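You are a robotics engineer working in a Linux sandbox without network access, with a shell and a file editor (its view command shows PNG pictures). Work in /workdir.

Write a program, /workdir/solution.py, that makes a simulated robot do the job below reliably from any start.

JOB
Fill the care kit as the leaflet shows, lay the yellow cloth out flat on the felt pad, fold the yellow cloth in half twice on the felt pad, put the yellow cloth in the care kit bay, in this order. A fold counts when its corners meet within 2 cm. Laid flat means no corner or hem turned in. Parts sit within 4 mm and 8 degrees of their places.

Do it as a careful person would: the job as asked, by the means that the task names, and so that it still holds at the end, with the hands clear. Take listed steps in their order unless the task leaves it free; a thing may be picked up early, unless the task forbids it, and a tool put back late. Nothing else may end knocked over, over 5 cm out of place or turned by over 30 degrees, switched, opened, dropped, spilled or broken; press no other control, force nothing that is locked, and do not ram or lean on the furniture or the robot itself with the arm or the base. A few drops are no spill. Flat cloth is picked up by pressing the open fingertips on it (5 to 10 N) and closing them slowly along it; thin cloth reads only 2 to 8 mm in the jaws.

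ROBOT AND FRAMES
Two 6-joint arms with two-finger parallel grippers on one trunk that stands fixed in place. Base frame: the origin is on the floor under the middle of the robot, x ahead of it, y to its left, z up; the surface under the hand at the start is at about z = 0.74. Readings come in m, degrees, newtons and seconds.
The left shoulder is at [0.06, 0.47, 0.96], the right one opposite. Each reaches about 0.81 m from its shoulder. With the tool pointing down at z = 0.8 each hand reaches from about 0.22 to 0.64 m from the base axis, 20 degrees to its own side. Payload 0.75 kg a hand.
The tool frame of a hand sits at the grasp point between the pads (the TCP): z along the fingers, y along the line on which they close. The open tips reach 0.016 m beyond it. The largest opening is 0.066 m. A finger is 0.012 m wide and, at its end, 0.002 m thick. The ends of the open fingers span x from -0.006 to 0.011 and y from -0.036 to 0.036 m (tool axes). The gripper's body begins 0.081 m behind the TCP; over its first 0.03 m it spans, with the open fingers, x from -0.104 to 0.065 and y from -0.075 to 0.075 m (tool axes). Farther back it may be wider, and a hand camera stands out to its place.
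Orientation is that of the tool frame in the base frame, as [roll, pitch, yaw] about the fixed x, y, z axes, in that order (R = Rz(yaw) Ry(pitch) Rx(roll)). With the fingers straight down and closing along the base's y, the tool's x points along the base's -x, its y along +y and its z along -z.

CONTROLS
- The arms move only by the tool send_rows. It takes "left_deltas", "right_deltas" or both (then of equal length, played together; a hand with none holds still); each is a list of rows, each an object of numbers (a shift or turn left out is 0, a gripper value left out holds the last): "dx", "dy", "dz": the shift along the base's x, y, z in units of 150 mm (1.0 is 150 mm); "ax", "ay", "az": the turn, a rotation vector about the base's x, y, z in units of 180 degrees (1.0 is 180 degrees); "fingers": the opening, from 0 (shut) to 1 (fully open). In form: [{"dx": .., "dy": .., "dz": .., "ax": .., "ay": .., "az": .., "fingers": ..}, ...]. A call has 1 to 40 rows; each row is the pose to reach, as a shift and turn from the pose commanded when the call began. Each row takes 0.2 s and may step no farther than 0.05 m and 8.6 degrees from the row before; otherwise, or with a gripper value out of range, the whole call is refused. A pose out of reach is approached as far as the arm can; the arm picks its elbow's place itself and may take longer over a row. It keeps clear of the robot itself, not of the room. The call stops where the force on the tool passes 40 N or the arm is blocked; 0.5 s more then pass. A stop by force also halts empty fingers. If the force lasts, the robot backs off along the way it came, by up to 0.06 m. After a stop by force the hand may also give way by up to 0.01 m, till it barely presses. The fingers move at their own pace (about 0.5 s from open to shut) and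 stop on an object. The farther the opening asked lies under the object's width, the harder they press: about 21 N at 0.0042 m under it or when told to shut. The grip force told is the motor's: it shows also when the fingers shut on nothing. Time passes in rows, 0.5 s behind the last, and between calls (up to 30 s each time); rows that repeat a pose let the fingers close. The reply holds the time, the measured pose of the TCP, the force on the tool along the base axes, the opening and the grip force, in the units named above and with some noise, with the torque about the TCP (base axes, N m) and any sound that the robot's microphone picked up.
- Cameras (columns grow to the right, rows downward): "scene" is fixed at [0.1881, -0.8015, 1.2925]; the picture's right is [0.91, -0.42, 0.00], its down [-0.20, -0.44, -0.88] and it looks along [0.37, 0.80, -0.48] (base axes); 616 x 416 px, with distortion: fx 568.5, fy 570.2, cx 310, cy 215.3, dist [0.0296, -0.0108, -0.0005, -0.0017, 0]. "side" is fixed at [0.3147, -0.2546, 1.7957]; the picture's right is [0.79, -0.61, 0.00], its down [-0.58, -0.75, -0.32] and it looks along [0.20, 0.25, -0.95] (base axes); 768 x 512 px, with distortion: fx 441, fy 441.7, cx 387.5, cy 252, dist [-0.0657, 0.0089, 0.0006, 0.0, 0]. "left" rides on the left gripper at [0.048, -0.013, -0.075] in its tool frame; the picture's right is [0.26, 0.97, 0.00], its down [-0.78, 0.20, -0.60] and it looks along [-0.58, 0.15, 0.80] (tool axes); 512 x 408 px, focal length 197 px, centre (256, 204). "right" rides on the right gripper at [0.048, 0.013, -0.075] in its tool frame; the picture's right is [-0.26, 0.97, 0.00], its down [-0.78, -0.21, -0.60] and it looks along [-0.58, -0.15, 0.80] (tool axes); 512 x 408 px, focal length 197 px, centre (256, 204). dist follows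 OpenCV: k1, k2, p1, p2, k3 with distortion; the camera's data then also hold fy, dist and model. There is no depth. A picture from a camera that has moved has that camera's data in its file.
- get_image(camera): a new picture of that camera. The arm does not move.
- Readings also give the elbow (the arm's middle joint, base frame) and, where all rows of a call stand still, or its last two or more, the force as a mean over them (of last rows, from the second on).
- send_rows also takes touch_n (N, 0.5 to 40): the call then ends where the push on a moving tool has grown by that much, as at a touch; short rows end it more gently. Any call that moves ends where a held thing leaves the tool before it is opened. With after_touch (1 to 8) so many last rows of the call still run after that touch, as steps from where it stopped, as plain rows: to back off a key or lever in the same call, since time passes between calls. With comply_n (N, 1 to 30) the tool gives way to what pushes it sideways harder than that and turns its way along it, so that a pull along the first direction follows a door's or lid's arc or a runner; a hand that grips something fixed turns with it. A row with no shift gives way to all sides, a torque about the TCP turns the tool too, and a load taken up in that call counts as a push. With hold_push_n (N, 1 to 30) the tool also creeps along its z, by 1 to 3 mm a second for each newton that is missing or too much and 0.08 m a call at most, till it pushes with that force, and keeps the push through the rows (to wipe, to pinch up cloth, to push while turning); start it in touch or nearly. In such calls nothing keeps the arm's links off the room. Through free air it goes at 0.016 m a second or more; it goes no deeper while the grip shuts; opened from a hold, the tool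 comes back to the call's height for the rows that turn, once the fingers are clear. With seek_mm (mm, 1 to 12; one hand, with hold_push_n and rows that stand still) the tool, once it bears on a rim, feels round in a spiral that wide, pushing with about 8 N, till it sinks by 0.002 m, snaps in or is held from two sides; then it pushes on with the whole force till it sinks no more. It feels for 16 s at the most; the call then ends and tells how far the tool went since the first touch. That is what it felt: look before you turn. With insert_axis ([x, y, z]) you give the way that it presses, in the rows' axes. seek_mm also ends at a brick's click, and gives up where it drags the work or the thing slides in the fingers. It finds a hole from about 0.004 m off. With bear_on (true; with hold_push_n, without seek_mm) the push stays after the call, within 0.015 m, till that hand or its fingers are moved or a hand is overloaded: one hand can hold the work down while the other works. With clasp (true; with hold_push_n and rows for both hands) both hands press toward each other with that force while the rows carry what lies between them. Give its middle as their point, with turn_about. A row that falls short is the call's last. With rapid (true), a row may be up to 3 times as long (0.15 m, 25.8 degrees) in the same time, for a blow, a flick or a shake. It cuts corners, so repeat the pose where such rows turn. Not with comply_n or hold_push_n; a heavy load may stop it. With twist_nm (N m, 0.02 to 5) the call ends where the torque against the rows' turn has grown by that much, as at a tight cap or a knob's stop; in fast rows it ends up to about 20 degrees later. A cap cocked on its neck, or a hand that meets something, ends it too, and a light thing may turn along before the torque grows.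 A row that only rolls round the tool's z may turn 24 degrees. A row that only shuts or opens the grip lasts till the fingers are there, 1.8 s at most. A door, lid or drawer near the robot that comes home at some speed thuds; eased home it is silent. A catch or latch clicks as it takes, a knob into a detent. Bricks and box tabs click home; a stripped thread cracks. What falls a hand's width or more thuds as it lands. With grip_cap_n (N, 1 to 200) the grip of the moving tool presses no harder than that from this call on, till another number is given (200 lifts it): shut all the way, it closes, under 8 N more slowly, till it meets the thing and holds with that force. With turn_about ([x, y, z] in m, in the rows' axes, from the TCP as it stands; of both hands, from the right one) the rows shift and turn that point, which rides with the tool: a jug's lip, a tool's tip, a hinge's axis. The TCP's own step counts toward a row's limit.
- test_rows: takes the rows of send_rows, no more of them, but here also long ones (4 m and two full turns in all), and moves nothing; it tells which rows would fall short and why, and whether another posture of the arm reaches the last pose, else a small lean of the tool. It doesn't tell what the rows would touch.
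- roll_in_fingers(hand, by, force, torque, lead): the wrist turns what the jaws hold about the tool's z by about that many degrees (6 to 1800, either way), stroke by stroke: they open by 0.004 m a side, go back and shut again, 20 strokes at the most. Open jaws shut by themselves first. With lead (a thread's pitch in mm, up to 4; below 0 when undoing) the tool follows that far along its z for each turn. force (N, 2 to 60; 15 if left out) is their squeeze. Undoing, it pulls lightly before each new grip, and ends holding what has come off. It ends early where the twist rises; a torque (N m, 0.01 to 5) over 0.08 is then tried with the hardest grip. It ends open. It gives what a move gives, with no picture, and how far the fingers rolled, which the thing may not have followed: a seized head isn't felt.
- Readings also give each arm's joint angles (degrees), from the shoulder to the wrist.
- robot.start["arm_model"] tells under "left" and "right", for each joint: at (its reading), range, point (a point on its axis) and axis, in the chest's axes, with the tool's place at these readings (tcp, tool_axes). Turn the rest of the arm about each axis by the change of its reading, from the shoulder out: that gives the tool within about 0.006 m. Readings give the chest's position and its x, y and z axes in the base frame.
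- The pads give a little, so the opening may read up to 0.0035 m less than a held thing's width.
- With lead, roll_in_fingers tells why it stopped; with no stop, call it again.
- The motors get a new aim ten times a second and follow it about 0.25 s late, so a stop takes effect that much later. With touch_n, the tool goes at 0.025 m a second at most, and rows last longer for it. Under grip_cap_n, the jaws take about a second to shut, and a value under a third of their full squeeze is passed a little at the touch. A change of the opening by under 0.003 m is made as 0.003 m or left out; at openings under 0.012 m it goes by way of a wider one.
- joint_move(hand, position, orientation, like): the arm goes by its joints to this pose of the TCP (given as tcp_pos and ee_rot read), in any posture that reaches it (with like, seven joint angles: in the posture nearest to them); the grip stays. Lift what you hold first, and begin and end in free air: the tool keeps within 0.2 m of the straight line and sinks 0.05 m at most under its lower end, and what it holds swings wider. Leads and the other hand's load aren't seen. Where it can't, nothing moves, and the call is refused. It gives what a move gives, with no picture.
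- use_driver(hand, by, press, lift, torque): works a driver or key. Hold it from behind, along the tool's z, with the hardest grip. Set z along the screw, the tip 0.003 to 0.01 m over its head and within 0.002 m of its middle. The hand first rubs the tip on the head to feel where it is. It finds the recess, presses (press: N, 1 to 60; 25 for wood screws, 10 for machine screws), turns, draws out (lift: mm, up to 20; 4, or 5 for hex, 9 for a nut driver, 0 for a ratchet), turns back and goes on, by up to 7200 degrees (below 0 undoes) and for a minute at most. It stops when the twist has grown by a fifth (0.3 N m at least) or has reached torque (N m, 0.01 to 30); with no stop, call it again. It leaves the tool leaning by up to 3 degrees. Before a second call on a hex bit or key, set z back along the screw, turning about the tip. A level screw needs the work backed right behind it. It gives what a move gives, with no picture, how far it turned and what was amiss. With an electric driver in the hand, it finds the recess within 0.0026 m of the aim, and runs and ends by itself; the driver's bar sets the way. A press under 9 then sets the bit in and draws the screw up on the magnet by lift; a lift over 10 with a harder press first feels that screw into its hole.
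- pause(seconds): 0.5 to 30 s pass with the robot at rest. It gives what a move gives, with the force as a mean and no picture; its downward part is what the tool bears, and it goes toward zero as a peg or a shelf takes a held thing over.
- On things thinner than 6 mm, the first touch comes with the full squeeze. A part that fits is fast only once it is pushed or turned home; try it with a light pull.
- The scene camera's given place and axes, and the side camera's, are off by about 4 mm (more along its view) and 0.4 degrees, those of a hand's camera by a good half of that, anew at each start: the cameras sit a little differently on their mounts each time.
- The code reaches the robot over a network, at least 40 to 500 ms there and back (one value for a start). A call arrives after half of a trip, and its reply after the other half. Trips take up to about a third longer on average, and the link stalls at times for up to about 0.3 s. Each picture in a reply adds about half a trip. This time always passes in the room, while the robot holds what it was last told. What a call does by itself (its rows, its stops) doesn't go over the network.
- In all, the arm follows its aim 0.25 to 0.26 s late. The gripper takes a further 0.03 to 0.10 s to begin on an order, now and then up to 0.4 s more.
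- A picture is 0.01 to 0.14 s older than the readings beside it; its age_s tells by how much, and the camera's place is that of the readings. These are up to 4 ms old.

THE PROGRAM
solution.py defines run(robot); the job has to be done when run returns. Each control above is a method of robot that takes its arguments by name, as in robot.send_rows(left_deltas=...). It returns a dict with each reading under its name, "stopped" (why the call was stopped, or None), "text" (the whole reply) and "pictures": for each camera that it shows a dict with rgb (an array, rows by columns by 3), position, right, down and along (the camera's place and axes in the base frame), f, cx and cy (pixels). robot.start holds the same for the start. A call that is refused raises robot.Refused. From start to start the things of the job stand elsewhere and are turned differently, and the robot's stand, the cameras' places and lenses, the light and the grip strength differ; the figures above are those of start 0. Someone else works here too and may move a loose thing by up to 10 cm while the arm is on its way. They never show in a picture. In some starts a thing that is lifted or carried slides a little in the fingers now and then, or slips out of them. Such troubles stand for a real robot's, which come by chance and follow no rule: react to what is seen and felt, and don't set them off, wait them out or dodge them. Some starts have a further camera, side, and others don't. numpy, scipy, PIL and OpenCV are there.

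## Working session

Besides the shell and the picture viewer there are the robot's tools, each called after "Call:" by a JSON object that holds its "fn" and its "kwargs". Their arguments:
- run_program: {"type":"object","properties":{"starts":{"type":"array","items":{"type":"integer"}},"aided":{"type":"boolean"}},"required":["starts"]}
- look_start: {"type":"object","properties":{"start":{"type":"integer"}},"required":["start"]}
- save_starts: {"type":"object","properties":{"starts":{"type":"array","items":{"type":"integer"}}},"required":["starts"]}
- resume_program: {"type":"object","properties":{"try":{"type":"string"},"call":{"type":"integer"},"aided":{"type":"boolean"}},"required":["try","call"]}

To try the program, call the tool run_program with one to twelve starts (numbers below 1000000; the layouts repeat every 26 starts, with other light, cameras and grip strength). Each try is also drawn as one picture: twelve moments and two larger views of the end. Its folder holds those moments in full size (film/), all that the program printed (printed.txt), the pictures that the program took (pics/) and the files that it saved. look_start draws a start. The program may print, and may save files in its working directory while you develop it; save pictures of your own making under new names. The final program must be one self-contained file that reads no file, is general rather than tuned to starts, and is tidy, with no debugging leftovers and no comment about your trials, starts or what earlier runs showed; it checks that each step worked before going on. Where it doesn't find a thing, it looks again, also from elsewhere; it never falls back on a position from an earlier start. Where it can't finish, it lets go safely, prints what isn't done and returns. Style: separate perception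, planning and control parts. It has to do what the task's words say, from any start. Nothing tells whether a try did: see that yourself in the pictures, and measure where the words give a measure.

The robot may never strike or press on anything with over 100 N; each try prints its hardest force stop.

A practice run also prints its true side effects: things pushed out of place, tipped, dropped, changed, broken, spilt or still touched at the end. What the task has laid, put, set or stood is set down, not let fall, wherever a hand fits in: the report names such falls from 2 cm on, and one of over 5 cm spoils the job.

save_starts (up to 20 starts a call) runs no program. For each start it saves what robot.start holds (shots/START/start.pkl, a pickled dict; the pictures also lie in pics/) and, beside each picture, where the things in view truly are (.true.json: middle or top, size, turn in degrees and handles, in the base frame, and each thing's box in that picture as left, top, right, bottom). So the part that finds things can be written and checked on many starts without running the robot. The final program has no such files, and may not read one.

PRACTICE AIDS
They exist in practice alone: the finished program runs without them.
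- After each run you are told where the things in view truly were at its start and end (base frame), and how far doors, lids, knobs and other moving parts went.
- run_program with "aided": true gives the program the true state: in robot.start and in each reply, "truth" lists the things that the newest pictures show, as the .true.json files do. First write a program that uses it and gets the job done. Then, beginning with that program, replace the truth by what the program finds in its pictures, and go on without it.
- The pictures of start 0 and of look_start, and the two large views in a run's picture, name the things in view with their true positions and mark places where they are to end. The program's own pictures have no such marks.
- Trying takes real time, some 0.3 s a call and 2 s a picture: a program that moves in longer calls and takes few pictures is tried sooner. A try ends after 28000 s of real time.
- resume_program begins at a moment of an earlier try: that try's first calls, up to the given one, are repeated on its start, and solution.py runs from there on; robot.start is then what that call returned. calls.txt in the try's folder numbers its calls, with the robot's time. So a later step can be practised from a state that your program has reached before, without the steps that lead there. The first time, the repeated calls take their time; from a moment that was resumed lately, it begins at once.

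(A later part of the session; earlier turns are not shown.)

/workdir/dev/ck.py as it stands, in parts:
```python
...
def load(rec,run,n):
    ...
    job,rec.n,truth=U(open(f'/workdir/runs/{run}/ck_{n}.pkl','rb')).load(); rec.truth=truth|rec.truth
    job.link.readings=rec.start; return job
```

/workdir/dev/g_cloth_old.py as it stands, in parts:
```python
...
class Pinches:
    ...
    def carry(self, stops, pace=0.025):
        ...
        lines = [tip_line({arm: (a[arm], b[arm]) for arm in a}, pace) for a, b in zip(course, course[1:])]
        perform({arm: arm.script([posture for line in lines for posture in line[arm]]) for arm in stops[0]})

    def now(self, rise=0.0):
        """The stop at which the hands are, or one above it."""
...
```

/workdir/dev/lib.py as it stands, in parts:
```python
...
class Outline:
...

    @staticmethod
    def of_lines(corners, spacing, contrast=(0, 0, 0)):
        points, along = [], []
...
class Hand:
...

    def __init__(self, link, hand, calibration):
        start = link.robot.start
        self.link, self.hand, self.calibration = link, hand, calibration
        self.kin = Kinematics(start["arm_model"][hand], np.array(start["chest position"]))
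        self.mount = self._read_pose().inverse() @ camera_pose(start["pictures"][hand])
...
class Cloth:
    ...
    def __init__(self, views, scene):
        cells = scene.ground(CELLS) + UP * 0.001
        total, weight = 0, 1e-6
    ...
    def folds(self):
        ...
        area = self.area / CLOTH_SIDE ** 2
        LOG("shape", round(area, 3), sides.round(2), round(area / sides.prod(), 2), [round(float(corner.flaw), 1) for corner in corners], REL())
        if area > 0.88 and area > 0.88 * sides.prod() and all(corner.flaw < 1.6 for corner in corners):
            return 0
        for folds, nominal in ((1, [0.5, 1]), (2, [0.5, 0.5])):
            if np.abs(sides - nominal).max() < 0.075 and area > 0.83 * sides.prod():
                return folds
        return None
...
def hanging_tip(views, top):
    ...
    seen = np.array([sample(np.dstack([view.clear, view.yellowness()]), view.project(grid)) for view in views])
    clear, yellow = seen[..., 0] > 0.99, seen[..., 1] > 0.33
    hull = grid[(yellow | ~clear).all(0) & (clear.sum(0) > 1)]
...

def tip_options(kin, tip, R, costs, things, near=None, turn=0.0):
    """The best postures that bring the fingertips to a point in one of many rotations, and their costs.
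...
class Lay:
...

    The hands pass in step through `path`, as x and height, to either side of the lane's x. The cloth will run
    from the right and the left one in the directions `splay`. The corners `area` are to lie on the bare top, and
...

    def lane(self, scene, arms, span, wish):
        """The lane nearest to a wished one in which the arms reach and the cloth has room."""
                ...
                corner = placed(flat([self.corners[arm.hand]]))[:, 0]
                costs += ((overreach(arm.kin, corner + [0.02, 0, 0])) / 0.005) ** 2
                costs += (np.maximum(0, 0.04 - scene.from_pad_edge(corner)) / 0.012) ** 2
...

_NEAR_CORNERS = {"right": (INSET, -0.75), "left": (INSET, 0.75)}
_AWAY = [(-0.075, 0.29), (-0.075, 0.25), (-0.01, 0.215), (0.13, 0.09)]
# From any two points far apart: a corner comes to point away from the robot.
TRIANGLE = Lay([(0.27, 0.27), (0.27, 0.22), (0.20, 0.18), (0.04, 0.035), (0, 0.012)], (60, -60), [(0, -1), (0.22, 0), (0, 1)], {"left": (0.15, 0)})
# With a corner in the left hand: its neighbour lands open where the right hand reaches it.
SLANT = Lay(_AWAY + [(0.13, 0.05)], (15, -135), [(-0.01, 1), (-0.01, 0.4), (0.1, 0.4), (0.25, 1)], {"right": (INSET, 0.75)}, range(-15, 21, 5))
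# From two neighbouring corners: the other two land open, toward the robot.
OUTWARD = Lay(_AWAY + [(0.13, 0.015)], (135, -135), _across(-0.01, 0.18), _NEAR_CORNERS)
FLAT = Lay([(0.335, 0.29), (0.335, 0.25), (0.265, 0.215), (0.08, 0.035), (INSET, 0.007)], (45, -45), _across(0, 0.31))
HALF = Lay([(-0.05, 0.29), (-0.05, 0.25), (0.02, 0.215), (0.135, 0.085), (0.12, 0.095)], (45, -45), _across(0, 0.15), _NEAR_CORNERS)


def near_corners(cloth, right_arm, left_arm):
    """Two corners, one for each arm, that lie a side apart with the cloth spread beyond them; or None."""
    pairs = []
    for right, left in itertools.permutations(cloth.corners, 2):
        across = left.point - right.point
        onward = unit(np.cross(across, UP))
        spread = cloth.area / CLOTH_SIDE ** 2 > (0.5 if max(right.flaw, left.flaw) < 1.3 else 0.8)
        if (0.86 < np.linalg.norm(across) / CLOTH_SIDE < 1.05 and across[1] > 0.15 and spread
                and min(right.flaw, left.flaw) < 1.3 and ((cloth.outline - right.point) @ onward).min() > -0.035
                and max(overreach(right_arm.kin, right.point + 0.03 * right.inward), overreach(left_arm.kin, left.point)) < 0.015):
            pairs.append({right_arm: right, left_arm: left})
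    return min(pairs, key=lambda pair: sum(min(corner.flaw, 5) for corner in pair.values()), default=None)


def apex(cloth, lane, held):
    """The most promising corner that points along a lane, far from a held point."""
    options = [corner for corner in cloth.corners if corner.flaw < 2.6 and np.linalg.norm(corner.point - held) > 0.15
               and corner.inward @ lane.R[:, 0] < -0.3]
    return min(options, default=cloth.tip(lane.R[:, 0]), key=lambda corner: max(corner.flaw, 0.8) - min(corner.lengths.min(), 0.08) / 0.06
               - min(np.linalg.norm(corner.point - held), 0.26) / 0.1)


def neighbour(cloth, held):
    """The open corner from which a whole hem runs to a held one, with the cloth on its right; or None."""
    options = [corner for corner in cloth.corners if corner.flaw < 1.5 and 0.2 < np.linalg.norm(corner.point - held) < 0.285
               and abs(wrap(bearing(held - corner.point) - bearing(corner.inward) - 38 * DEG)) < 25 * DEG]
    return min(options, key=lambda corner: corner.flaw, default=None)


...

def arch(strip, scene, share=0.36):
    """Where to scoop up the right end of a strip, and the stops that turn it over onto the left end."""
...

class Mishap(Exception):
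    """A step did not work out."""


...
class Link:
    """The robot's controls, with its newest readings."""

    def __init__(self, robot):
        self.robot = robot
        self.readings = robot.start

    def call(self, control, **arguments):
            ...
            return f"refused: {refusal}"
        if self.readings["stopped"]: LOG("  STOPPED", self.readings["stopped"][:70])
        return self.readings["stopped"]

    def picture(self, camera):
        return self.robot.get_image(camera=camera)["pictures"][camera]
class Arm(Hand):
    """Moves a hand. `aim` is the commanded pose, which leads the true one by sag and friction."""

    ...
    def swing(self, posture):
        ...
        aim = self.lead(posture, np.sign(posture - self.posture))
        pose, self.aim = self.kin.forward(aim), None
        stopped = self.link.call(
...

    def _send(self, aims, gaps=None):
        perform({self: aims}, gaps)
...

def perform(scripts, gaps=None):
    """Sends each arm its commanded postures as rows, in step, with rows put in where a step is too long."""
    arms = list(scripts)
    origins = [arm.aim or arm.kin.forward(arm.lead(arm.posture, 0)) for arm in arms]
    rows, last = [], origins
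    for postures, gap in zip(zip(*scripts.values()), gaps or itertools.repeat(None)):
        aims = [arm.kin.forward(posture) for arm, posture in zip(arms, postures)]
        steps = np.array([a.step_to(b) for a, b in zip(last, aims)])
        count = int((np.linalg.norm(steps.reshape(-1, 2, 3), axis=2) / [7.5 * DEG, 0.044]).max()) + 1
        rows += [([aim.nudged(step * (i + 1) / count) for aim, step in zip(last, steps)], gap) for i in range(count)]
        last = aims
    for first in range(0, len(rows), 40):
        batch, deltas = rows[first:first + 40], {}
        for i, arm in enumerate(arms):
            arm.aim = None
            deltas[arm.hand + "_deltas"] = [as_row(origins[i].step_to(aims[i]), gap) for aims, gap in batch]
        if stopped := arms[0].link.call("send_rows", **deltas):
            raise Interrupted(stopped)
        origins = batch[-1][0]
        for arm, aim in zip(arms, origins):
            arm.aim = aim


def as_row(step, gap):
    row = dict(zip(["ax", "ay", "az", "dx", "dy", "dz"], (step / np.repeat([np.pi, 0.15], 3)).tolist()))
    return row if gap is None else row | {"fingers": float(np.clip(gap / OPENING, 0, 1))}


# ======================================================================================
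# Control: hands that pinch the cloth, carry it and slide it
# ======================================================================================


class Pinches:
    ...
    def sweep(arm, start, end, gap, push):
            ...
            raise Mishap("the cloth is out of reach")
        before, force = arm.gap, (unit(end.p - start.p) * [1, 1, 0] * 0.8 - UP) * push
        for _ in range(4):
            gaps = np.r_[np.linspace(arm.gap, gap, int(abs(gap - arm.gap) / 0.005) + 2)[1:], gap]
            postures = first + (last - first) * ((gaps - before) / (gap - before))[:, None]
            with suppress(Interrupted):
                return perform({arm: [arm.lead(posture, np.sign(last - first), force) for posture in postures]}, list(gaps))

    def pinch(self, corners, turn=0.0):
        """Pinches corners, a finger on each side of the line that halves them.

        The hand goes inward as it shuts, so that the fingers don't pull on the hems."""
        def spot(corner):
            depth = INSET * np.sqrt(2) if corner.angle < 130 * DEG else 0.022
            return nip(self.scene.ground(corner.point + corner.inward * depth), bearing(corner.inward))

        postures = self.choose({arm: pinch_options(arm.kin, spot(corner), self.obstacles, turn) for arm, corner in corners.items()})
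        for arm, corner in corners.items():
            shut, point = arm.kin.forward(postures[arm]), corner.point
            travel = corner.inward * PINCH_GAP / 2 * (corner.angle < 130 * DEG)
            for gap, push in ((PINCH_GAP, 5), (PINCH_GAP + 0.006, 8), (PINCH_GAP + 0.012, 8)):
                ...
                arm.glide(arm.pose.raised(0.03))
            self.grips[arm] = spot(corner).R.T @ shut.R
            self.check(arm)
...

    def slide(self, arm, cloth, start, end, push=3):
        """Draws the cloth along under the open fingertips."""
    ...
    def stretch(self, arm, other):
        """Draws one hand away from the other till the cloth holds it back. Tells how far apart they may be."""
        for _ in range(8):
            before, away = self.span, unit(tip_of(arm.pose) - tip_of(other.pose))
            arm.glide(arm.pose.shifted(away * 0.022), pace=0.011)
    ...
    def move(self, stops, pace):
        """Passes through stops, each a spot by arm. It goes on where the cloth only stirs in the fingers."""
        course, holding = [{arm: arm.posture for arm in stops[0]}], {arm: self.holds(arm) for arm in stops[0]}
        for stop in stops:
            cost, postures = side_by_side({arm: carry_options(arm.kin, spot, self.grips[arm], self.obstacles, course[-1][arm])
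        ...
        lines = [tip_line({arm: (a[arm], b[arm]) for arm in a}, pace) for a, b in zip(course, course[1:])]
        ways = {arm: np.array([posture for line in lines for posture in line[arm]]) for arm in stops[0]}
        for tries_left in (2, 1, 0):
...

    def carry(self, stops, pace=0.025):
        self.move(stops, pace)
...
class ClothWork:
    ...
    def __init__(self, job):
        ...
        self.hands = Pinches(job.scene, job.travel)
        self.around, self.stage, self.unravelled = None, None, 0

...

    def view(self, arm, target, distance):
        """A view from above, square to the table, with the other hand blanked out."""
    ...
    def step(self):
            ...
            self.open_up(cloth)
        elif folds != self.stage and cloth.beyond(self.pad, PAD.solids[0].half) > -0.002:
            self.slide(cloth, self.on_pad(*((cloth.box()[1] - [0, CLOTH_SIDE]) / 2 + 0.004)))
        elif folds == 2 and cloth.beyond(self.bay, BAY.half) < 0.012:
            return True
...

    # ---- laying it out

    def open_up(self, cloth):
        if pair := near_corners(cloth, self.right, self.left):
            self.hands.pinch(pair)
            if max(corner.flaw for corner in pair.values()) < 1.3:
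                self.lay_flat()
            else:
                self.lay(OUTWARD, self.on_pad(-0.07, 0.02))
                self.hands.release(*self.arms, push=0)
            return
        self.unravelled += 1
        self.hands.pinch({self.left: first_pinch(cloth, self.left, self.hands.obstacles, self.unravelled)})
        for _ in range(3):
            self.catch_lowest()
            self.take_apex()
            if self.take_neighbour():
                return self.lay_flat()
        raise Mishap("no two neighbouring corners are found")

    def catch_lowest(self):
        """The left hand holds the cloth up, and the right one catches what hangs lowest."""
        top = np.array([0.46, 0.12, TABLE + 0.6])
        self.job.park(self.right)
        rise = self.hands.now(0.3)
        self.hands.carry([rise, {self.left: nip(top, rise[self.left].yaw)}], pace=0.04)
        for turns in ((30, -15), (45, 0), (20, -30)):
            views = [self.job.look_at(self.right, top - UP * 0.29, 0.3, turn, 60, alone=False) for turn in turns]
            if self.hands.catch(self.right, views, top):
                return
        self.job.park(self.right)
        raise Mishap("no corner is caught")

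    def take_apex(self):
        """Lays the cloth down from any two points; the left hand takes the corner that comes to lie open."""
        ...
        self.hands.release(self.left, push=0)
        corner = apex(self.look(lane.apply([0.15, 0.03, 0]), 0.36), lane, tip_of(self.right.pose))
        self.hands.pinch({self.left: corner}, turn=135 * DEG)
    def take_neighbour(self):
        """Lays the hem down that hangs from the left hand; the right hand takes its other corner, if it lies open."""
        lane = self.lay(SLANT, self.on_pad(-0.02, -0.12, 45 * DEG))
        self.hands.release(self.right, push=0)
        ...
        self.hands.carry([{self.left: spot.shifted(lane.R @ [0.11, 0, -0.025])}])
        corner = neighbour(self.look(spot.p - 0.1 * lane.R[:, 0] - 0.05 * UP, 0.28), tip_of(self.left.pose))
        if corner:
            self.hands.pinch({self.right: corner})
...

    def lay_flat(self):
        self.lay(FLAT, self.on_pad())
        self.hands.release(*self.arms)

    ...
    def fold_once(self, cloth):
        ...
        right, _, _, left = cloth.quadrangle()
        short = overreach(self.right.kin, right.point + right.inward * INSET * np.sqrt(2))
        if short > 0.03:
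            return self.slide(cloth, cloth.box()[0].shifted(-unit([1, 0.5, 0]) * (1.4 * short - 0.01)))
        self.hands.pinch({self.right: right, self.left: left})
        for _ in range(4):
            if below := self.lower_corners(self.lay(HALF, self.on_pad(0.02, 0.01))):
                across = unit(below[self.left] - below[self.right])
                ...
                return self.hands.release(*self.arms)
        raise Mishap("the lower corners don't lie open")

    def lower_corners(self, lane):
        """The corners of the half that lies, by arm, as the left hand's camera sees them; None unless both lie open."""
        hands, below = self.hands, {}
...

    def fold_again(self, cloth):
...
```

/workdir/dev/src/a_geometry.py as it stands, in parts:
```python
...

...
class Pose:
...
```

```bash
cd /workdir/dev; cat > /tmp/e1.py <<'E'
from ed import *
sub('a_geometry','import itertools\n','import itertools\nimport re\n')
sub('c_sight','seen[..., 1] > 0.33','seen[..., 1] > 0.23')
sub('c_sight','''        if area > 0.88 and area > 0.88 * sides.prod() and all(corner.flaw < 1.6 for corner in corners):
            return 0
        for folds, nominal in ((1, [0.5, 1]), (2, [0.5, 0.5])):
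            if np.abs(sides - nominal).max() < 0.075 and area > 0.83 * sides.prod():
''','''        if area > 0.965 and area > 0.95 * sides.prod() and all(corner.flaw < 1.6 for corner in corners):
            return 0
        for folds, nominal in ((1, [0.5, 1]), (2, [0.5, 0.5])):
            if np.abs(sides - nominal).max() < 0.075 and area > 0.83 * sides.prod():
''')
sub('c_sight','''LOG("shape", round(area, 3), sides.round(2),''','''LOG("shape", round(area, 3), (sides * 280).round(), [round(1000 * np.linalg.norm(a.point - b.point)) for a, b in zip(corners, corners[1:] + corners)],''')
# control
sub('e_control','''    """The robot's controls, with its newest readings."""

    def __init__(self, robot):
        self.robot = robot
        self.readings = robot.start
''','''    """The robot's controls, with its newest readings and, as far as they are known, the commanded poses by hand."""

    def __init__(self, robot):
        self.robot, self.readings, self.aims = robot, robot.start, {}
''')
sub('e_control','''        if self.readings["stopped"]: LOG("  STOPPED", self.readings["stopped"][:70])
''','''        if self.readings["stopped"]:
            LOG("  STOPPED", self.readings["stopped"][:70])
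            self.aims.clear()
''')
sub('e_control','''"""Moves a hand. `aim` is the commanded pose, which leads the true one by sag and friction."""''','''"""Moves a hand. The commanded pose leads the true one by sag and friction."""''')
sub('e_control','''    def __init__(self, link, hand, calibration):
        super().__init__(link, hand, calibration)
        self.aim = None
''','''    @property
    def aim(self):
        return self.link.aims.get(self.hand) or self.kin.forward(self.lead(self.posture, 0))
''')
between('e_control','        pose, self.aim = self.kin.forward(aim), None','    def _send(','''        pose = self.kin.forward(aim)
        stopped = self.link.call(
            "joint_move", hand=self.hand, position=pose.p.tolist(), like=np.insert(aim / DEG, 2, 0).tolist(),
            orientation=Rotation.from_matrix(pose.R).as_euler("xyz", degrees=True).tolist())
        if not stopped:
            self.link.aims[self.hand] = pose
        elif stopped.startswith("refused") or STIRRED in stopped:
            LOG("  by rows", stopped[:60], (self.posture / DEG).round(), (posture / DEG).round())
            self.follow(np.linspace(self.posture, posture, int(np.abs(posture - self.posture).max() / (5 * DEG)) + 2)[1:])
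        else:
            raise Interrupted(stopped)

''')
between('e_control','def perform(','def as_row(','''def perform(scripts, gaps=None):
    """Sends each arm its commanded postures as rows, in step. It goes on where a thing has stirred in the fingers."""
    arms, stirs = list(scripts), 0
    link = arms[0].link
    rows = [([arm.kin.forward(posture) for arm, posture in zip(arms, postures)], gap)
            for postures, gap in zip(zip(*scripts.values()), gaps or itertools.repeat(None))]
    while rows:
        origins = [arm.aim for arm in arms]
        rows = list(in_short_steps(origins, rows))
        batch = rows[:40]
        stopped = link.call("send_rows", **{arm.hand + "_deltas": [as_row(origins[i].step_to(aims[i]), gap) for aims, gap in batch]
                                            for i, arm in enumerate(arms)})
        if not stopped:
            link.aims.update(zip([arm.hand for arm in arms], batch[-1][0]))
            rows = rows[len(batch):]
        elif STIRRED in stopped and stirs < 8:
            row = re.search(r"row (\\d+)", stopped)
            rows, stirs = rows[min(int(row[1]) if row else len(batch), len(rows) - 1):], stirs + 1
        else:
            raise Interrupted(stopped)


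def in_short_steps(last, rows):
    """Rows of poses and an opening, with more put in where a step is too long."""
    for aims, gap in rows:
        steps = np.array([a.step_to(b) for a, b in zip(last, aims)])
        count = int((np.linalg.norm(steps.reshape(-1, 2, 3), axis=2) / [7.5 * DEG, 0.044]).max()) + 1
        for done in range(1, count + 1):
            yield [aim.nudged(step * done / count) for aim, step in zip(last, steps)], gap
        last = aims


''')
sub('e_control','''

class Mishap(Exception):''','''
STIRRED = "left the tool"      # a stop that also comes where cloth only shifts in the fingers


class Mishap(Exception):''')
# pinches
between('e_zcloth','        before, force = arm.gap,','    def pinch(','''        gaps = np.r_[np.linspace(arm.gap, gap, int(abs(gap - arm.gap) / 0.005) + 2)[1:], gap]
        postures = first + (last - first) * ((gaps - arm.gap) / (gap - arm.gap))[:, None]
        force = (unit(end.p - start.p) * [1, 1, 0] * 0.8 - UP) * push
        try:
            perform({arm: [arm.lead(posture, np.sign(last - first), force) for posture in postures]}, list(gaps))
        except Interrupted:
            arm.grip(gap)

''')
sub('e_zcloth','''        def spot(corner):
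            depth = INSET * np.sqrt(2) if corner.angle < 130 * DEG else 0.022
            return nip(self.scene.ground(corner.point + corner.inward * depth), bearing(corner.inward))

        postures = self.choose({arm: pinch_options(arm.kin, spot(corner), self.obstacles, turn) for arm, corner in corners.items()})
''','''        spots = {arm: pinch_spot(corner, self.scene) for arm, corner in corners.items()}
        postures = self.choose({arm: pinch_options(arm.kin, spot, self.obstacles, turn) for arm, spot in spots.items()})
''')
sub('e_zcloth','spot(corner).R.T @ shut.R','spots[arm].R.T @ shut.R')
between('e_zcloth','        for _ in range(8):\n            before, away','    @staticmethod\n    def holds','''        with suppress(Interrupted):
            while self.span < 0.31:
                before, away = self.span, unit(tip_of(arm.pose) - tip_of(other.pose))
                arm.glide(arm.pose.shifted(away * 0.022), pace=0.011)
                self.check(arm, other)
                if self.span < before + 0.014:
                    break
        return self.span - 0.008

    @staticmethod
    def turn(arm, R):
        """Turns a hand about its fingertips."""
        arm.glide(Pose(R, tip_of(arm.pose) - R @ TIPS))

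''')
sub('e_zcloth','''        """Passes through stops, each a spot by arm. It goes on where the cloth only stirs in the fingers."""
        course, holding = [{arm: arm.posture for arm in stops[0]}], {arm: self.holds(arm) for arm in stops[0]}
''','''        """Passes through stops, each a spot by arm."""
        course = [{arm: arm.posture for arm in stops[0]}]
''')
between('e_zcloth','        ways = {arm: np.array(','    def carry(','''        perform({arm: arm.script([posture for line in lines for posture in line[arm]]) for arm in stops[0]})

''')
# planning
sub('d_zcloth','''def tip_options(''','''def pinch_spot(corner, scene):
    depth = INSET * np.sqrt(2) if corner.angle < 130 * DEG else 0.022
    return nip(scene.ground(corner.point + corner.inward * depth), bearing(corner.inward))


def pinch_cost(arm, corner, scene):
    """How awkward it is for an arm to pinch a corner; infinite where it can't, or the fingers have no room."""
    spot, things = pinch_spot(corner, scene), scene.others("pad")
    fingers = spot.apply(list(itertools.product((-0.03, 0.01), (-0.033, 0.033), [0.01])))
    return min(pinch_options(arm.kin, spot, things)[1], default=np.inf) if room(fingers, things).min() > 0.002 else np.inf


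def tip_options(''')
between('d_zcloth','''    The hands pass in step through''','''    def lane(''','''    The hands pass in step through `path`, as x and height, to either side of the lane's x. The cloth will run from
    the right and the left one in the directions `splay`; while it hangs, they aim in the directions `aloft`. The
    corners `area` are to lie on the bare top, and `corners` tells which hand is to pinch the cloth next, and where.
    In these points, y counts in half widths."""

    path: list
    splay: tuple
    aloft: tuple
    area: list
    corners: dict
    turns: range = range(-20, 21, 5)

    def stops(self, lane, arms, span):
        def spot(x, height, side):
            return lane @ nip([x, (side - 0.5) * span, height], np.interp(height, [0.035, 0.2], [self.splay[side], self.aloft[side]]) * DEG)

        return [{arm: spot(x, height, int(arm.hand == "left")) for arm in arms} for x, height in self.path]

''')
sub('d_zcloth','corner + [0.02, 0, 0])','corner + 0.025 * unit(corner - arm.kin.shoulder))')
between('d_zcloth','_NEAR_CORNERS = ','def arch(','''_NEAR_CORNERS = {"right": (INSET, -0.75), "left": (INSET, 0.75)}
# From any two points far apart: a corner comes to point away from the robot.
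TRIANGLE = Lay([(0.27, 0.27), (0.27, 0.22), (0.20, 0.18), (0.04, 0.035), (0, 0.012)], (60, -60), (60, -60),
               [(0, -1), (0.22, 0), (0, 1)], {"left": (0.15, 0)})
# With a corner in the left hand: its neighbour lands open where the right hand reaches it.
SLANT = Lay([(-0.075, 0.29), (-0.075, 0.25), (-0.01, 0.215), (0.13, 0.09), (0.13, 0.05)], (15, -135), (15, -135),
            [(-0.01, 1), (-0.01, 0.4), (0.1, 0.4), (0.25, 1)], {"right": (INSET, 0.8)}, range(-10, 16, 5))
# From two neighbouring corners: all of it lands flat, or its lower half does, with the hem toward the robot.
FLAT = Lay([(0.335, 0.29), (0.335, 0.25), (0.265, 0.215), (0.08, 0.035), (INSET, 0.007)], (45, -45), (45, -80),
           _across(0, 0.31), _NEAR_CORNERS)
HALF = Lay([(-0.05, 0.29), (-0.05, 0.25), (0.02, 0.215), (0.135, 0.085), (0.12, 0.09)], (45, -45), (70, -80),
           _across(0, 0.15), {})


def near_corners(cloth, right_arm, left_arm, scene):
    """Two open corners, one for each arm, that lie a side apart with the cloth spread beyond them; or None."""
    for right, left in itertools.permutations([corner for corner in cloth.corners if corner.flaw < 1.3], 2):
        across = left.point - right.point
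        onward = unit(np.cross(across, UP))
        if (0.88 < np.linalg.norm(across) / CLOTH_SIDE < 1.03 and across[1] > 0.15 and cloth.area > 0.7 * CLOTH_SIDE ** 2
                and ((cloth.outline - right.point) @ onward).min() > -0.035
                and pinch_cost(right_arm, right, scene) + pinch_cost(left_arm, left, scene) < 25):
            return {right_arm: right, left_arm: left}
    return None


def apex(cloth, lane, held, arm, scene):
    """The most promising corner that points along a lane, far from a held point."""
    options = [corner for corner in cloth.corners if corner.flaw < 2.6 and np.linalg.norm(corner.point - held) > 0.15
               and corner.inward @ lane.R[:, 0] < -0.3 and pinch_cost(arm, corner, scene) < 25]
    return min(options, default=cloth.tip(lane.R[:, 0]), key=lambda corner: max(corner.flaw, 0.8) - min(corner.lengths.min(), 0.08) / 0.06
               - min(np.linalg.norm(corner.point - held), 0.26) / 0.1)


def neighbour(cloth, held, arm, scene):
    """The open corner from which a whole hem runs to a held one, with the cloth on its right; or None."""
    options = [corner for corner in cloth.corners if corner.flaw < 1.5 and 0.21 < np.linalg.norm(corner.point - held) < 0.265
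               and abs(wrap(bearing(held - corner.point) - bearing(corner.inward) - 41 * DEG)) < 15 * DEG
               and corner.lengths[1] > 0.09 and pinch_cost(arm, corner, scene) < 25]
    return min(options, key=lambda corner: corner.flaw, default=None)


def first_pinch(cloth, arm, scene, attempt):
    """Where to take up a heap: at best a hem near a corner that lies open, else any corner or edge. Later attempts vary."""
    options = [(3 + min(corner.flaw, 3), corner) for corner in cloth.corners]
    options += [(7, cloth.tip(heading_vector(turn * DEG))) for turn in range(0, 360, 45)]
    for corner in cloth.corners:
        for edge, other, length in zip(corner.edges, corner.edges[::-1], corner.lengths):
            along = min(length - 0.027, 0.06)
            if corner.flaw < 1.2 and along > 0.03:
                hem = Corner.straight(corner.point + edge * along, unit(other - edge * (other @ edge)))
                options.append((corner.flaw + (0.06 - along) / 0.03, hem))
    costs = [cost + RANDOM.uniform(0, attempt - 1) + pinch_cost(arm, corner, scene) / 8 for cost, corner in options]
    return options[np.argmin(costs)][1]


''')
# the job
sub('g_cloth','self.around, self.stage, self.unravelled = None, None, 0','self.around, self.stage, self.unravelled, self.flattened = None, None, 0, 0')
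sub('g_cloth','''        elif folds != self.stage and cloth.beyond(self.pad, PAD.solids[0].half) > -0.002:
            self.slide(cloth, self.on_pad(*((cloth.box()[1] - [0, CLOTH_SIDE]) / 2 + 0.004)))
''','''        elif folds == 0 and self.stage != 0 and self.off_pad(cloth).any():
            self.slide(cloth, self.off_pad(cloth))
''')
sub('g_cloth','''    def view(self''','''    def off_pad(self, cloth):
        """The shift that brings all of the cloth well onto the pad; none if it lies on it."""
        points, half = self.pad.local(cloth.outline)[:, :2], PAD.solids[0].half
        if (np.abs(points) < half - 0.001).all():
            return np.zeros(3)
        return self.pad.R @ np.r_[np.maximum(0, 0.012 - half - points.min(0)) - np.maximum(0, points.max(0) + 0.012 - half), 0]

    def view(self''')
between('g_cloth','    def slide(','    # ---- laying it out','''    def slide(self, cloth, shift):
        """One stroke that draws the flat cloth along, by the edge or the corner that leads."""
        box, sides = cloth.box()
        way = unit(box.R.T @ shift)
        handle = way / np.max(np.abs(way[:2]) / (sides / 2 - 0.025))
        start = box.apply(handle - way * 0.035 * np.abs(np.sin(2 * bearing(way))))
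        stroke = unit(shift) * min(np.linalg.norm(shift) + 0.01, 0.15)
        LOG("  slide", start.round(3), shift.round(3), round(box.yaw / DEG))
        self.hands.slide(self.left, cloth, start, start + stroke)
        self.around = cloth.middle + stroke

''')
between('g_cloth','    def open_up(','    def take_apex(','''    def open_up(self, cloth):
        """Lays it flat by two corners that lie open, or smooths it by a stroke, or else unravels it in the air."""
        if self.flattened < 3 and (pair := near_corners(cloth, self.right, self.left, self.scene)):
            self.hands.pinch(pair)
            return self.lay_flat()
        if cloth.area > 0.9 * CLOTH_SIDE ** 2 and np.linalg.norm(self.off_pad(cloth)) > 0.03:
            return self.slide(cloth, self.off_pad(cloth))
        self.unravelled, self.flattened = self.unravelled + 1, 0
        self.hands.pinch({self.left: first_pinch(cloth, self.left, self.scene, self.unravelled)})
        for _ in range(3):
            self.catch_lowest()
            self.take_apex()
            if self.take_neighbour():
                return self.lay_flat()
        raise Mishap("no two neighbouring corners are found")

    def catch_lowest(self):
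        """The left hand holds the cloth up, and the right one catches what hangs lowest."""
        top = np.array([0.43, 0.08, TABLE + 0.6])
        self.job.park(self.right)
        rise = self.hands.now(0.3)
        self.hands.carry([rise, {self.left: nip(top, rise[self.left].yaw)}], pace=0.04)
        for turns in ((30, -15), (45, 0), (20, -30)):
            with suppress(Mishap):
                views = [self.job.look_at(self.right, top - UP * 0.29, 0.3, turn, 60, alone=False) for turn in turns]
                if self.hands.catch(self.right, views, top):
                    return
        self.job.park(self.right)
        raise Mishap("no corner is caught")

''')
sub('g_cloth','lane, tip_of(self.right.pose))','lane, tip_of(self.right.pose), self.left, self.scene)')
sub('g_cloth','self.on_pad(-0.02, -0.12, 45 * DEG)','self.on_pad(-0.02, -0.12, 55 * DEG)')
sub('g_cloth','''        corner = neighbour(self.look(spot.p - 0.1 * lane.R[:, 0] - 0.05 * UP, 0.28), tip_of(self.left.pose))
''','''        cloth = self.look(spot.p - 0.1 * lane.R[:, 0] - 0.05 * UP, 0.28)
        corner = neighbour(cloth, tip_of(self.left.pose), self.right, self.scene)
''')
sub('g_cloth','''    def lay_flat(self):
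''','''    def lay_flat(self):
        self.flattened += 1
''')
between('g_cloth','        short = overreach(','        self.hands.pinch({self.right: right','''        if pinch_cost(self.right, right, self.scene) > 12:
            outward = (pinch_spot(right, self.scene).p - self.right.kin.shoulder) * [1, 1, 0]
            return self.slide(cloth, -unit([1, 0.5, 0]) * max(0.01, 1.3 * (np.linalg.norm(outward) - 0.71)))
''')
between('g_cloth','        hands, below = self.hands, {}','        LOG("  below"','''        below, aim = {}, self.left.pose.R
        for arm, side, turn, lean, tilt in ((self.left, 1, -85, -28, 5), (self.right, -1, -60, 40, 15)):
            self.hands.turn(self.left, lane.R @ rot_y(tilt * DEG) @ tool_rotation(turn * DEG, lean * DEG))
            view = self.scene.look(self.left)
            view.hide_arm(self.right)
            below[arm] = Cloth([view], self.scene).corner_near(lane.apply([0, side * CLOTH_SIDE / 2, 0]), 0.06)
        self.hands.turn(self.left, aim)
''')
E
python /tmp/e1.py; grep -n "field" src/*.py; sed -i 's/from dataclasses import dataclass, field, replace/from dataclasses import dataclass/' src/a_geometry.py; grep -n "replace(\|field(" src/*.py; python - <<'E'
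import re
s=open('/workdir/dev/ck.py').read()
s=s.replace("job.link.readings=rec.start; return job","""job.link.readings=rec.start
    if not hasattr(job.link,'aims'): job.link.aims={}
    if hasattr(job,'W'): job.W.__dict__.setdefault('flattened',0)
    return job""")
open('/workdir/dev/ck.py','w').write(s)
E
grep -n "^ck" ../runs/096_start2/log.txt | tr '\n' ' '; grep -n "^ck" ../runs/096_start15/log.txt | tr '\n' ' ';  grep -n "^ck" ../runs/096_start4/log.txt | tr '\n' ' '; cat build.py
```

```text
src/a_geometry.py:3:from dataclasses import dataclass, field, replace
src/d_zcloth.py:132:    corners: dict = field(default_factory=dict)
src/d_zcloth.py:132:    corners: dict = field(default_factory=dict)
src/g_cloth.py:193:        stop = replace(HALF, path=[(0.11, 0.065)]).stops(lane, self.arms, hands.span)[0]
4:ck 25 29:ck 82 54:ck 136 66:ck 167 72:ck 179 79:ck 192 119:ck 257 121:ck 258 4:ck 25 40:ck 107 51:ck 138 56:ck 151 61:ck 161 66:ck 172 102:ck 238 114:ck 271 116:ck 272 4:ck 25 26:ck 87 57:ck 161 62:ck 173 67:ck 186 72:ck 198 108:ck 263 110:ck 264 """usage: build.py [dev main file]  -> dev/lib.py (always) and solution.py"""
import glob,sys
src=''.join(open(f).read() for f in sorted(glob.glob('/workdir/dev/src/[a-z]_*.py')))
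open('/workdir/dev/lib.py','w').write(src)
if len(sys.argv)>1:
    open('/workdir/solution.py','w').write(src if sys.argv[1]=='final' else open('/workdir/dev/'+sys.argv[1]).read())
Traceback (most recent call last):
  File "/tmp/e1.py", line 1, in <module>
    from ed import *
ModuleNotFoundError: No module named 'ed'
```

```bash
cd /workdir/dev; PYTHONPATH=. python /tmp/e1.py; grep -n "replace(\|field(\|OUTWARD\|\.aim\b" src/*.py; cat > m_d1.py <<'E'
import sys; sys.path.insert(0,'/workdir/dev')
from cz import *
def body(J,W,r):
    W.stage=0
    cloth_loop(J,W,r,1)
    r.tag='after'; c=W.look(W.around,.36); c.folds()
run=main(body,'096_start2',192)
E
python build.py m_d1.py; python -c "import lib"
```

```text
src/e_control.py:133:        origins = [arm.aim for arm in arms]
```

Call:
{"fn": "resume_program", "kwargs": {"try": "096_start2", "call": 192, "aided": true}}

```text
start 2: the program ran to its end; ended at 445 s after 45 calls; force stops 0; side effects: none; picture: runs/097_start2/film.png
truly, at the start (base frame, m): care kit tray middle [0.493, -0.066, 0.753], turned -86.0 degrees; small oil bottle middle [0.761, -0.21, 0.783], turned -106.0 degrees; beeswax tin middle [0.686, -0.246, 0.752], turned -94.0 degrees; round wax dauber middle [0.613, -0.239, 0.776], turned -73.0 degrees; cork rubbing block middle [0.578, -0.328, 0.756], turned -51.0 degrees; cream filler stick middle [0.425, -0.289, 0.774], turned -64.0 degrees; orange filler stick middle [0.44, -0.225, 0.774], turned -64.0 degrees; red filler stick middle [0.462, -0.27, 0.774], turned -64.0 degrees; black filler stick middle [0.403, -0.244, 0.774], turned -64.0 degrees; yellow cloth middle [0.54, 0.29, 0.763], its own corners [[0.505, 0.279, 0.744], [0.56, 0.209, 0.744], [0.48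, 0.26, 0.769], [0.612, 0.382, 0.748]], 20% lying open; felt pad top [0.555, 0.265, 0.743], turned -90.0 degrees; care kit bay top [0.439, -0.07, 0.746], turned -86.0 degrees
truly, at the end (base frame, m): care kit tray middle [0.493, -0.055, 0.753], turned -91.0 degrees; small oil bottle middle [0.761, -0.21, 0.783], turned -106.0 degrees; beeswax tin middle [0.686, -0.246, 0.752], turned -94.0 degrees; round wax dauber middle [0.613, -0.239, 0.776], turned -73.0 degrees; cork rubbing block middle [0.578, -0.328, 0.756], turned -51.0 degrees; cream filler stick middle [0.425, -0.289, 0.774], turned -64.0 degrees; orange filler stick middle [0.44, -0.225, 0.774], turned -64.0 degrees; red filler stick middle [0.462, -0.27, 0.774], turned -64.0 degrees; black filler stick middle [0.403, -0.244, 0.774], turned -64.0 degrees; yellow cloth middle [0.443, 0.232, 0.746], its own corners [[0.378, 0.373, 0.746], [0.381, 0.097, 0.747], [0.377, 0.096, 0.747], [0.386, 0.348, 0.747]], 49% lying open; felt pad top [0.555, 0.265, 0.743], turned -90.0 degrees; care kit bay top [0.439, -0.054, 0.746], turned -91.0 degrees; wax stick block middle [0.433, -0.257, 0.749], turned -64.0 degrees; leaflet middle [0.848, 0.083, 0.873], turned -95.0 degrees
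real 224 sim 444.7 calls 237 pics 9
```

```bash
cd /workdir; cat runs/097_start2/log.txt | cut -c1-220; python dev/raw.py last lower_corners,after,hang 4 460
```

```text
   reg left tray r0 sup 0.30 n 57 chi 2.2
   reg left tray r0 sup 0.02 n 2 chi 0.1
shape 0.981 [282. 285.] [271, 282, 273, 265] 0.96 [1.0, 0.6, 0.8, 0.3] (0.98, [[0, 0, 0], [-31, -276, -3], [-299, -239, -2], [-272, 21, 2]], [261, 271, 273, 278, 383, 383])
[196] t=364 fold_once
  choose 10.5 [[62.0, 67.0, 51.0, -24.0, 14.0, 28.0], [17.0, 31.0, 109.0, 0.0, 40.0, -36.0]]
   reg right pad r0 sup 0.94 n 133 chi 28.7
  pinch right None [-25, -6, -4] [4.0, -0.0, 6.0] gap 0.0038
  pinch left 0.5 [-21, 24, -24] [2.0, 5.0, 2.0] gap 0.0024
lane [0.38  0.231 0.743] 1 0.4
  span 0.21
lane [0.39  0.231 0.743] 1 0.2
[218] t=410 lower_corners
   reg left tray r0 sup 0.30 n 24 chi 4.6
  below [([-18.0, 146.0, -3.0], 0.2, [-8, 5, -7]), ([-17.0, -148.0, -3.0], 0.9, [-8, -15, -11])]
  over (0.48, [[0, 0, 0], [3, -275, 2], [9, -274, 2], [17, -24, -3]], [6, 30, 250, 251, 274, 275])
ck 230
   reg left tray r0 sup 0.08 n 7 chi 0.3
   reg left tray r0 sup 0.17 n 37 chi 0.7
shape 0.502 [142. 289.] [137, 285, 135, 285] 0.96 [0.5, 0.5, 0.7, 0.3] (0.49, [[0, 0, 0], [3, -276, 1], [-1, -277, 1], [8, -25, 1]], [4, 26, 251, 252, 276, 277])
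ck 237
```

View /workdir/view/a.png

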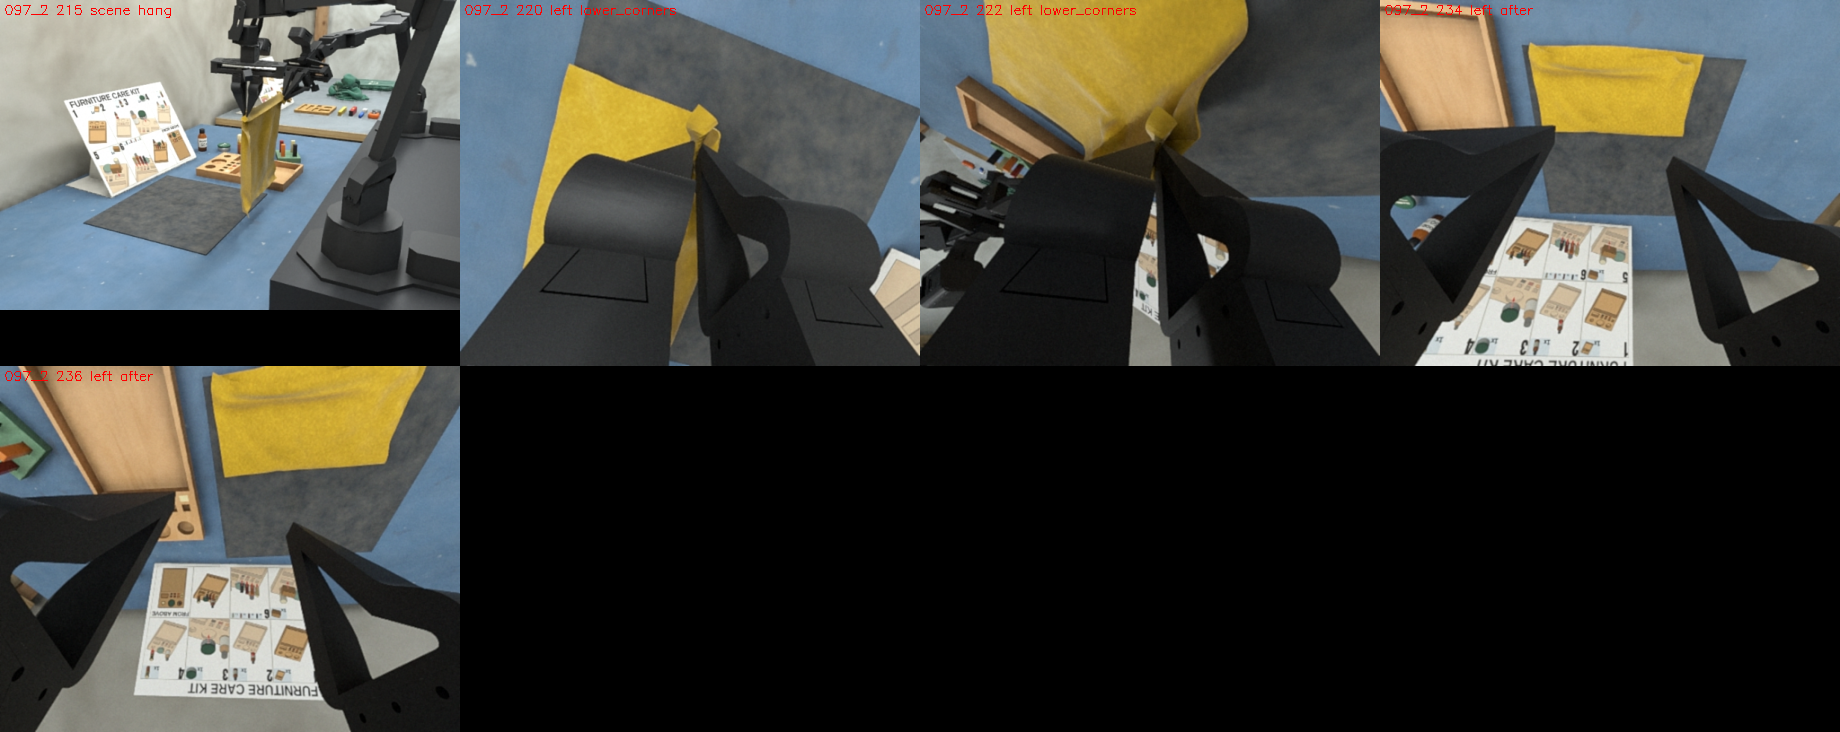

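```bash
cd /workdir; CROP="20:180,140:400" python dev/raw.py last 234 1 900; ADD=1 CROP="60:220,180:340" python dev/raw.py last 220,222 2 450; ls runs/097_start2/film
```

```text
00_0s.png
01_25s.png
02_49s.png
03_69s.png
04_92s.png
05_118s.png
06_156s.png
07_198s.png
08_249s.png
09_296s.png
10_369s.png
11_445s.png
```

View /workdir/view/a.png

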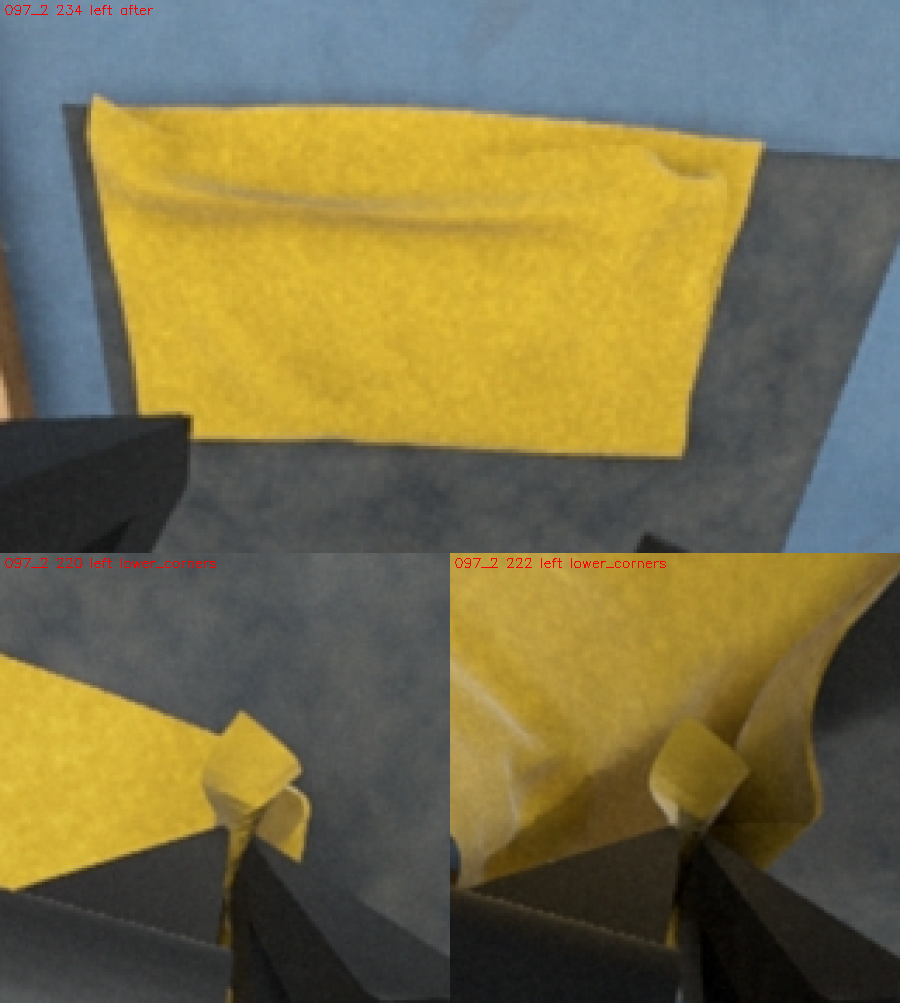

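```bash
cd /workdir/dev; cat > /tmp/e2.py <<'E'
from ed import *
sub('c_sight','scene.ground(CELLS) + UP * 0.001','scene.ground(CELLS) + UP * 0.002')
between('g_cloth','        if all(corner and corner.flaw < 1.4','    def fold_again','''        if not all(corner and corner.flaw < 1.4 for corner in below.values()):
            return None
        hem = below[self.right].point - below[self.left].point
        return (below[self.left].point, unit(hem)) if np.linalg.norm(hem) > CLOTH_SIDE - 0.018 else None

''')
between('g_cloth','            if below := self.lower_corners','        raise Mishap("the lower corners','''            if hem := self.lower_hem(self.lay(HALF, self.on_pad(0.02, 0.01))):
                stop = HALF.meeting(*hem, self.arms, self.hands.span, self.scene)
                self.hands.carry([stop], pace=0.015)
                LOG("  over", REL())
                return self.hands.release(*self.arms)
''')
sub('g_cloth','''    def lower_corners(self, lane):
        """The corners of the half that lies, by arm, as the left hand's camera sees them; None unless both lie open."""''','''    def lower_hem(self, lane):
        """The left end and the direction of the hem that lies; None unless the left hand's camera sees both corners open."""''')
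sub('g_cloth','''                stop = HALF.meeting(*hem, self.arms, self.hands.span, self.scene)
                self.hands.carry([stop], pace=0.015)
''','''                self.hands.carry(ONTO_HEM.stops(hem, self.arms, self.hands.span), pace=0.015)
''')
sub('g_cloth','''        hem = below[self.right].point - below[self.left].point
        return (below[self.left].point, unit(hem)) if np.linalg.norm(hem) > CLOTH_SIDE - 0.018 else None
''','''        hem = below[self.right].point - below[self.left].point
        middle = below[self.left].point + unit(hem) * (CLOTH_SIDE / 2 - 0.002)
        return upright(*middle[:2], FELT, bearing(hem) + np.pi / 2) if np.linalg.norm(hem) > CLOTH_SIDE - 0.018 else None
''')
sub('g_cloth','The left end and the direction of the hem that lies;','The lane at the middle of the hem that lies;')
sub('d_zcloth','''           _across(0, 0.15), {})
''','''           _across(0, 0.15), {})
ONTO_HEM = Lay([(INSET, 0.03), (INSET, 0.01)], (45, -45), (45, -45), _across(0, 0.15), {})
''')
sub('cz','lower_corners','lower_hem')
E
PYTHONPATH=. python /tmp/e2.py; cat > m_d1.py <<'E'
import sys; sys.path.insert(0,'/workdir/dev')
from cz import *
def body(J,W,r):
    W.stage=0
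    def rel_(*arms):
        ck.save(J,r); stages(J,W,r)
    W.hands.release=None; del W.hands.release
    def fake(s,*a,**k):
        Pinches.release=keep; ck.save(J,r); stages(J,W,r)
    keep=Pinches.release; Pinches.release=fake
    W.step()
def stages(J,W,r):
    H=W.hands
    def snap(arm,t): r.tag='st'; r.get_image(camera=arm.hand); LOG(t,arm.hand,rel()[0],(tip_of(arm.pose)*1000).round(),arm.gap)
    gap=.046;push=3
    for arm in W.arms:
        spot=H.now()[arm]; down=arm.pose.shifted(J.scene.ground(spot.p)-spot.p); snap(arm,'over')
        arm.glide(down,pace=.01,push=-UP*push); snap(arm,'down')
        mid=down.shifted(-heading_vector(spot.yaw)*gap/4)
        H.sweep(arm,down,mid,gap/2,push); snap(arm,'half')
        H.sweep(arm,mid,down.shifted(-heading_vector(spot.yaw)*gap/2),gap,push); snap(arm,'open')
    H.move([{arm:H.now(rise)[arm] for arm in W.arms} for rise in (.012,.06)],.025)
    for arm in W.arms: snap(arm,'up')
run=main(body,'096_start2',192)
E
python build.py m_d1.py; python -c "import lib"
```

```text
(no output)
```

Call:
{"fn": "resume_program", "kwargs": {"try": "096_start2", "call": 192, "aided": true}}

```text
start 2: the program ran to its end; ended at 440 s after 51 calls; force stops 0; side effects: none; picture: runs/098_start2/film.png
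truly, at the start (base frame, m): care kit tray middle [0.493, -0.066, 0.753], turned -86.0 degrees; small oil bottle middle [0.761, -0.21, 0.783], turned -106.0 degrees; beeswax tin middle [0.686, -0.246, 0.752], turned -94.0 degrees; round wax dauber middle [0.613, -0.239, 0.776], turned -73.0 degrees; cork rubbing block middle [0.578, -0.328, 0.756], turned -51.0 degrees; cream filler stick middle [0.425, -0.289, 0.774], turned -64.0 degrees; orange filler stick middle [0.44, -0.225, 0.774], turned -64.0 degrees; red filler stick middle [0.462, -0.27, 0.774], turned -64.0 degrees; black filler stick middle [0.403, -0.244, 0.774], turned -64.0 degrees; yellow cloth middle [0.54, 0.29, 0.763], its own corners [[0.505, 0.279, 0.744], [0.56, 0.209, 0.744], [0.48, 0.26, 0.769], [0.612, 0.382, 0.748]], 20% lying open; felt pad top [0.555, 0.265, 0.743], turned -90.0 degrees; care kit bay top [0.439, -0.07, 0.746], turned -86.0 degrees
truly, at the end (base frame, m): care kit tray middle [0.493, -0.055, 0.753], turned -91.0 degrees; small oil bottle middle [0.761, -0.21, 0.783], turned -106.0 degrees; beeswax tin middle [0.686, -0.246, 0.752], turned -94.0 degrees; round wax dauber middle [0.613, -0.239, 0.776], turned -73.0 degrees; cork rubbing block middle [0.578, -0.328, 0.756], turned -51.0 degrees; cream filler stick middle [0.425, -0.289, 0.774], turned -64.0 degrees; orange filler stick middle [0.44, -0.225, 0.774], turned -64.0 degrees; red filler stick middle [0.462, -0.27, 0.774], turned -64.0 degrees; black filler stick middle [0.403, -0.244, 0.774], turned -64.0 degrees; yellow cloth middle [0.434, 0.229, 0.745], its own corners [[0.355, 0.358, 0.741], [0.384, 0.082, 0.746], [0.381, 0.089, 0.748], [0.36, 0.357, 0.75]], 51% lying open; felt pad top [0.555,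 0.265, 0.743], turned -90.0 degrees; care kit bay top [0.439, -0.054, 0.746], turned -91.0 degrees; wax stick block middle [0.433, -0.257, 0.749], turned -64.0 degrees
real 188 sim 439.5 calls 243 pics 17
```

```bash
cd /workdir; tail -22 runs/098_start2/log.txt | cut -c1-200; CROP="20:220,130:380" python dev/raw.py last st 4 420
```

```text
   reg left tray r0 sup 0.42 n 22 chi 0.4
   reg left pad r0 sup 0.86 n 89 chi 10.7
  pinch left 0.6 [-23, 24, -24] [3.0, 4.0, 2.0] gap 0.0024
lane [0.38  0.231 0.743] 1 0.4
  span 0.216
lane [0.4   0.231 0.743] 1 0.1
[218] t=406 lower_hem
   reg left tray r0 sup 0.31 n 26 chi 6.5
  below [([-45.0, 130.0, -3.0], 0.3, [-4, 2, -1]), ([-24.0, -157.0, -3.0], 1.3, [-8, -11, -10])]
  over (0.49, [[0, 0, 0], [29, -274, 2], [39, -264, 9], [18, -21, 7]], [16, 29, 244, 253, 267, 276])
ck 225
over left [[0, 0, 0], [29, -274, 2], [39, -264, 9], [19, -20, 7]] [394. 328. 755.] 0.0021
down left [[0, 0, 0], [28, -274, 3], [39, -263, 11], [17, -24, 8]] [396. 325. 747.] 0.0021
half left [[0, 0, 0], [29, -273, 7], [40, -262, 15], [13, -14, 21]] [386. 333. 745.] 0.0234
open left [[0, 0, 0], [30, -275, 6], [41, -264, 14], [5, -3, 2]] [377. 339. 745.] 0.0462
over right [[0, 0, 0], [30, -275, 6], [41, -264, 14], [5, -3, 2]] [409. 123. 754.] 0.0032
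down right [[0, 0, 0], [31, -275, 6], [42, -259, 6], [4, -2, 1]] [411. 126. 748.] 0.0028
half right [[0, 0, 0], [28, -277, 3], [26, -265, 5], [5, 1, 7]] [400. 118. 749.] 0.0227
open right [[0, 0, 0], [28, -277, 0], [27, -273, 1], [5, 1, 8]] [390. 110. 749.] 0.0458
up left [[0, 0, 0], [29, -276, 5], [26, -269, 7], [5, -1, 9]] [377. 341. 805.] 0.0462
up right [[0, 0, 0], [29, -276, 5], [26, -269, 7], [5, -1, 9]] [390. 109. 808.] 0.0458
ck 243
```

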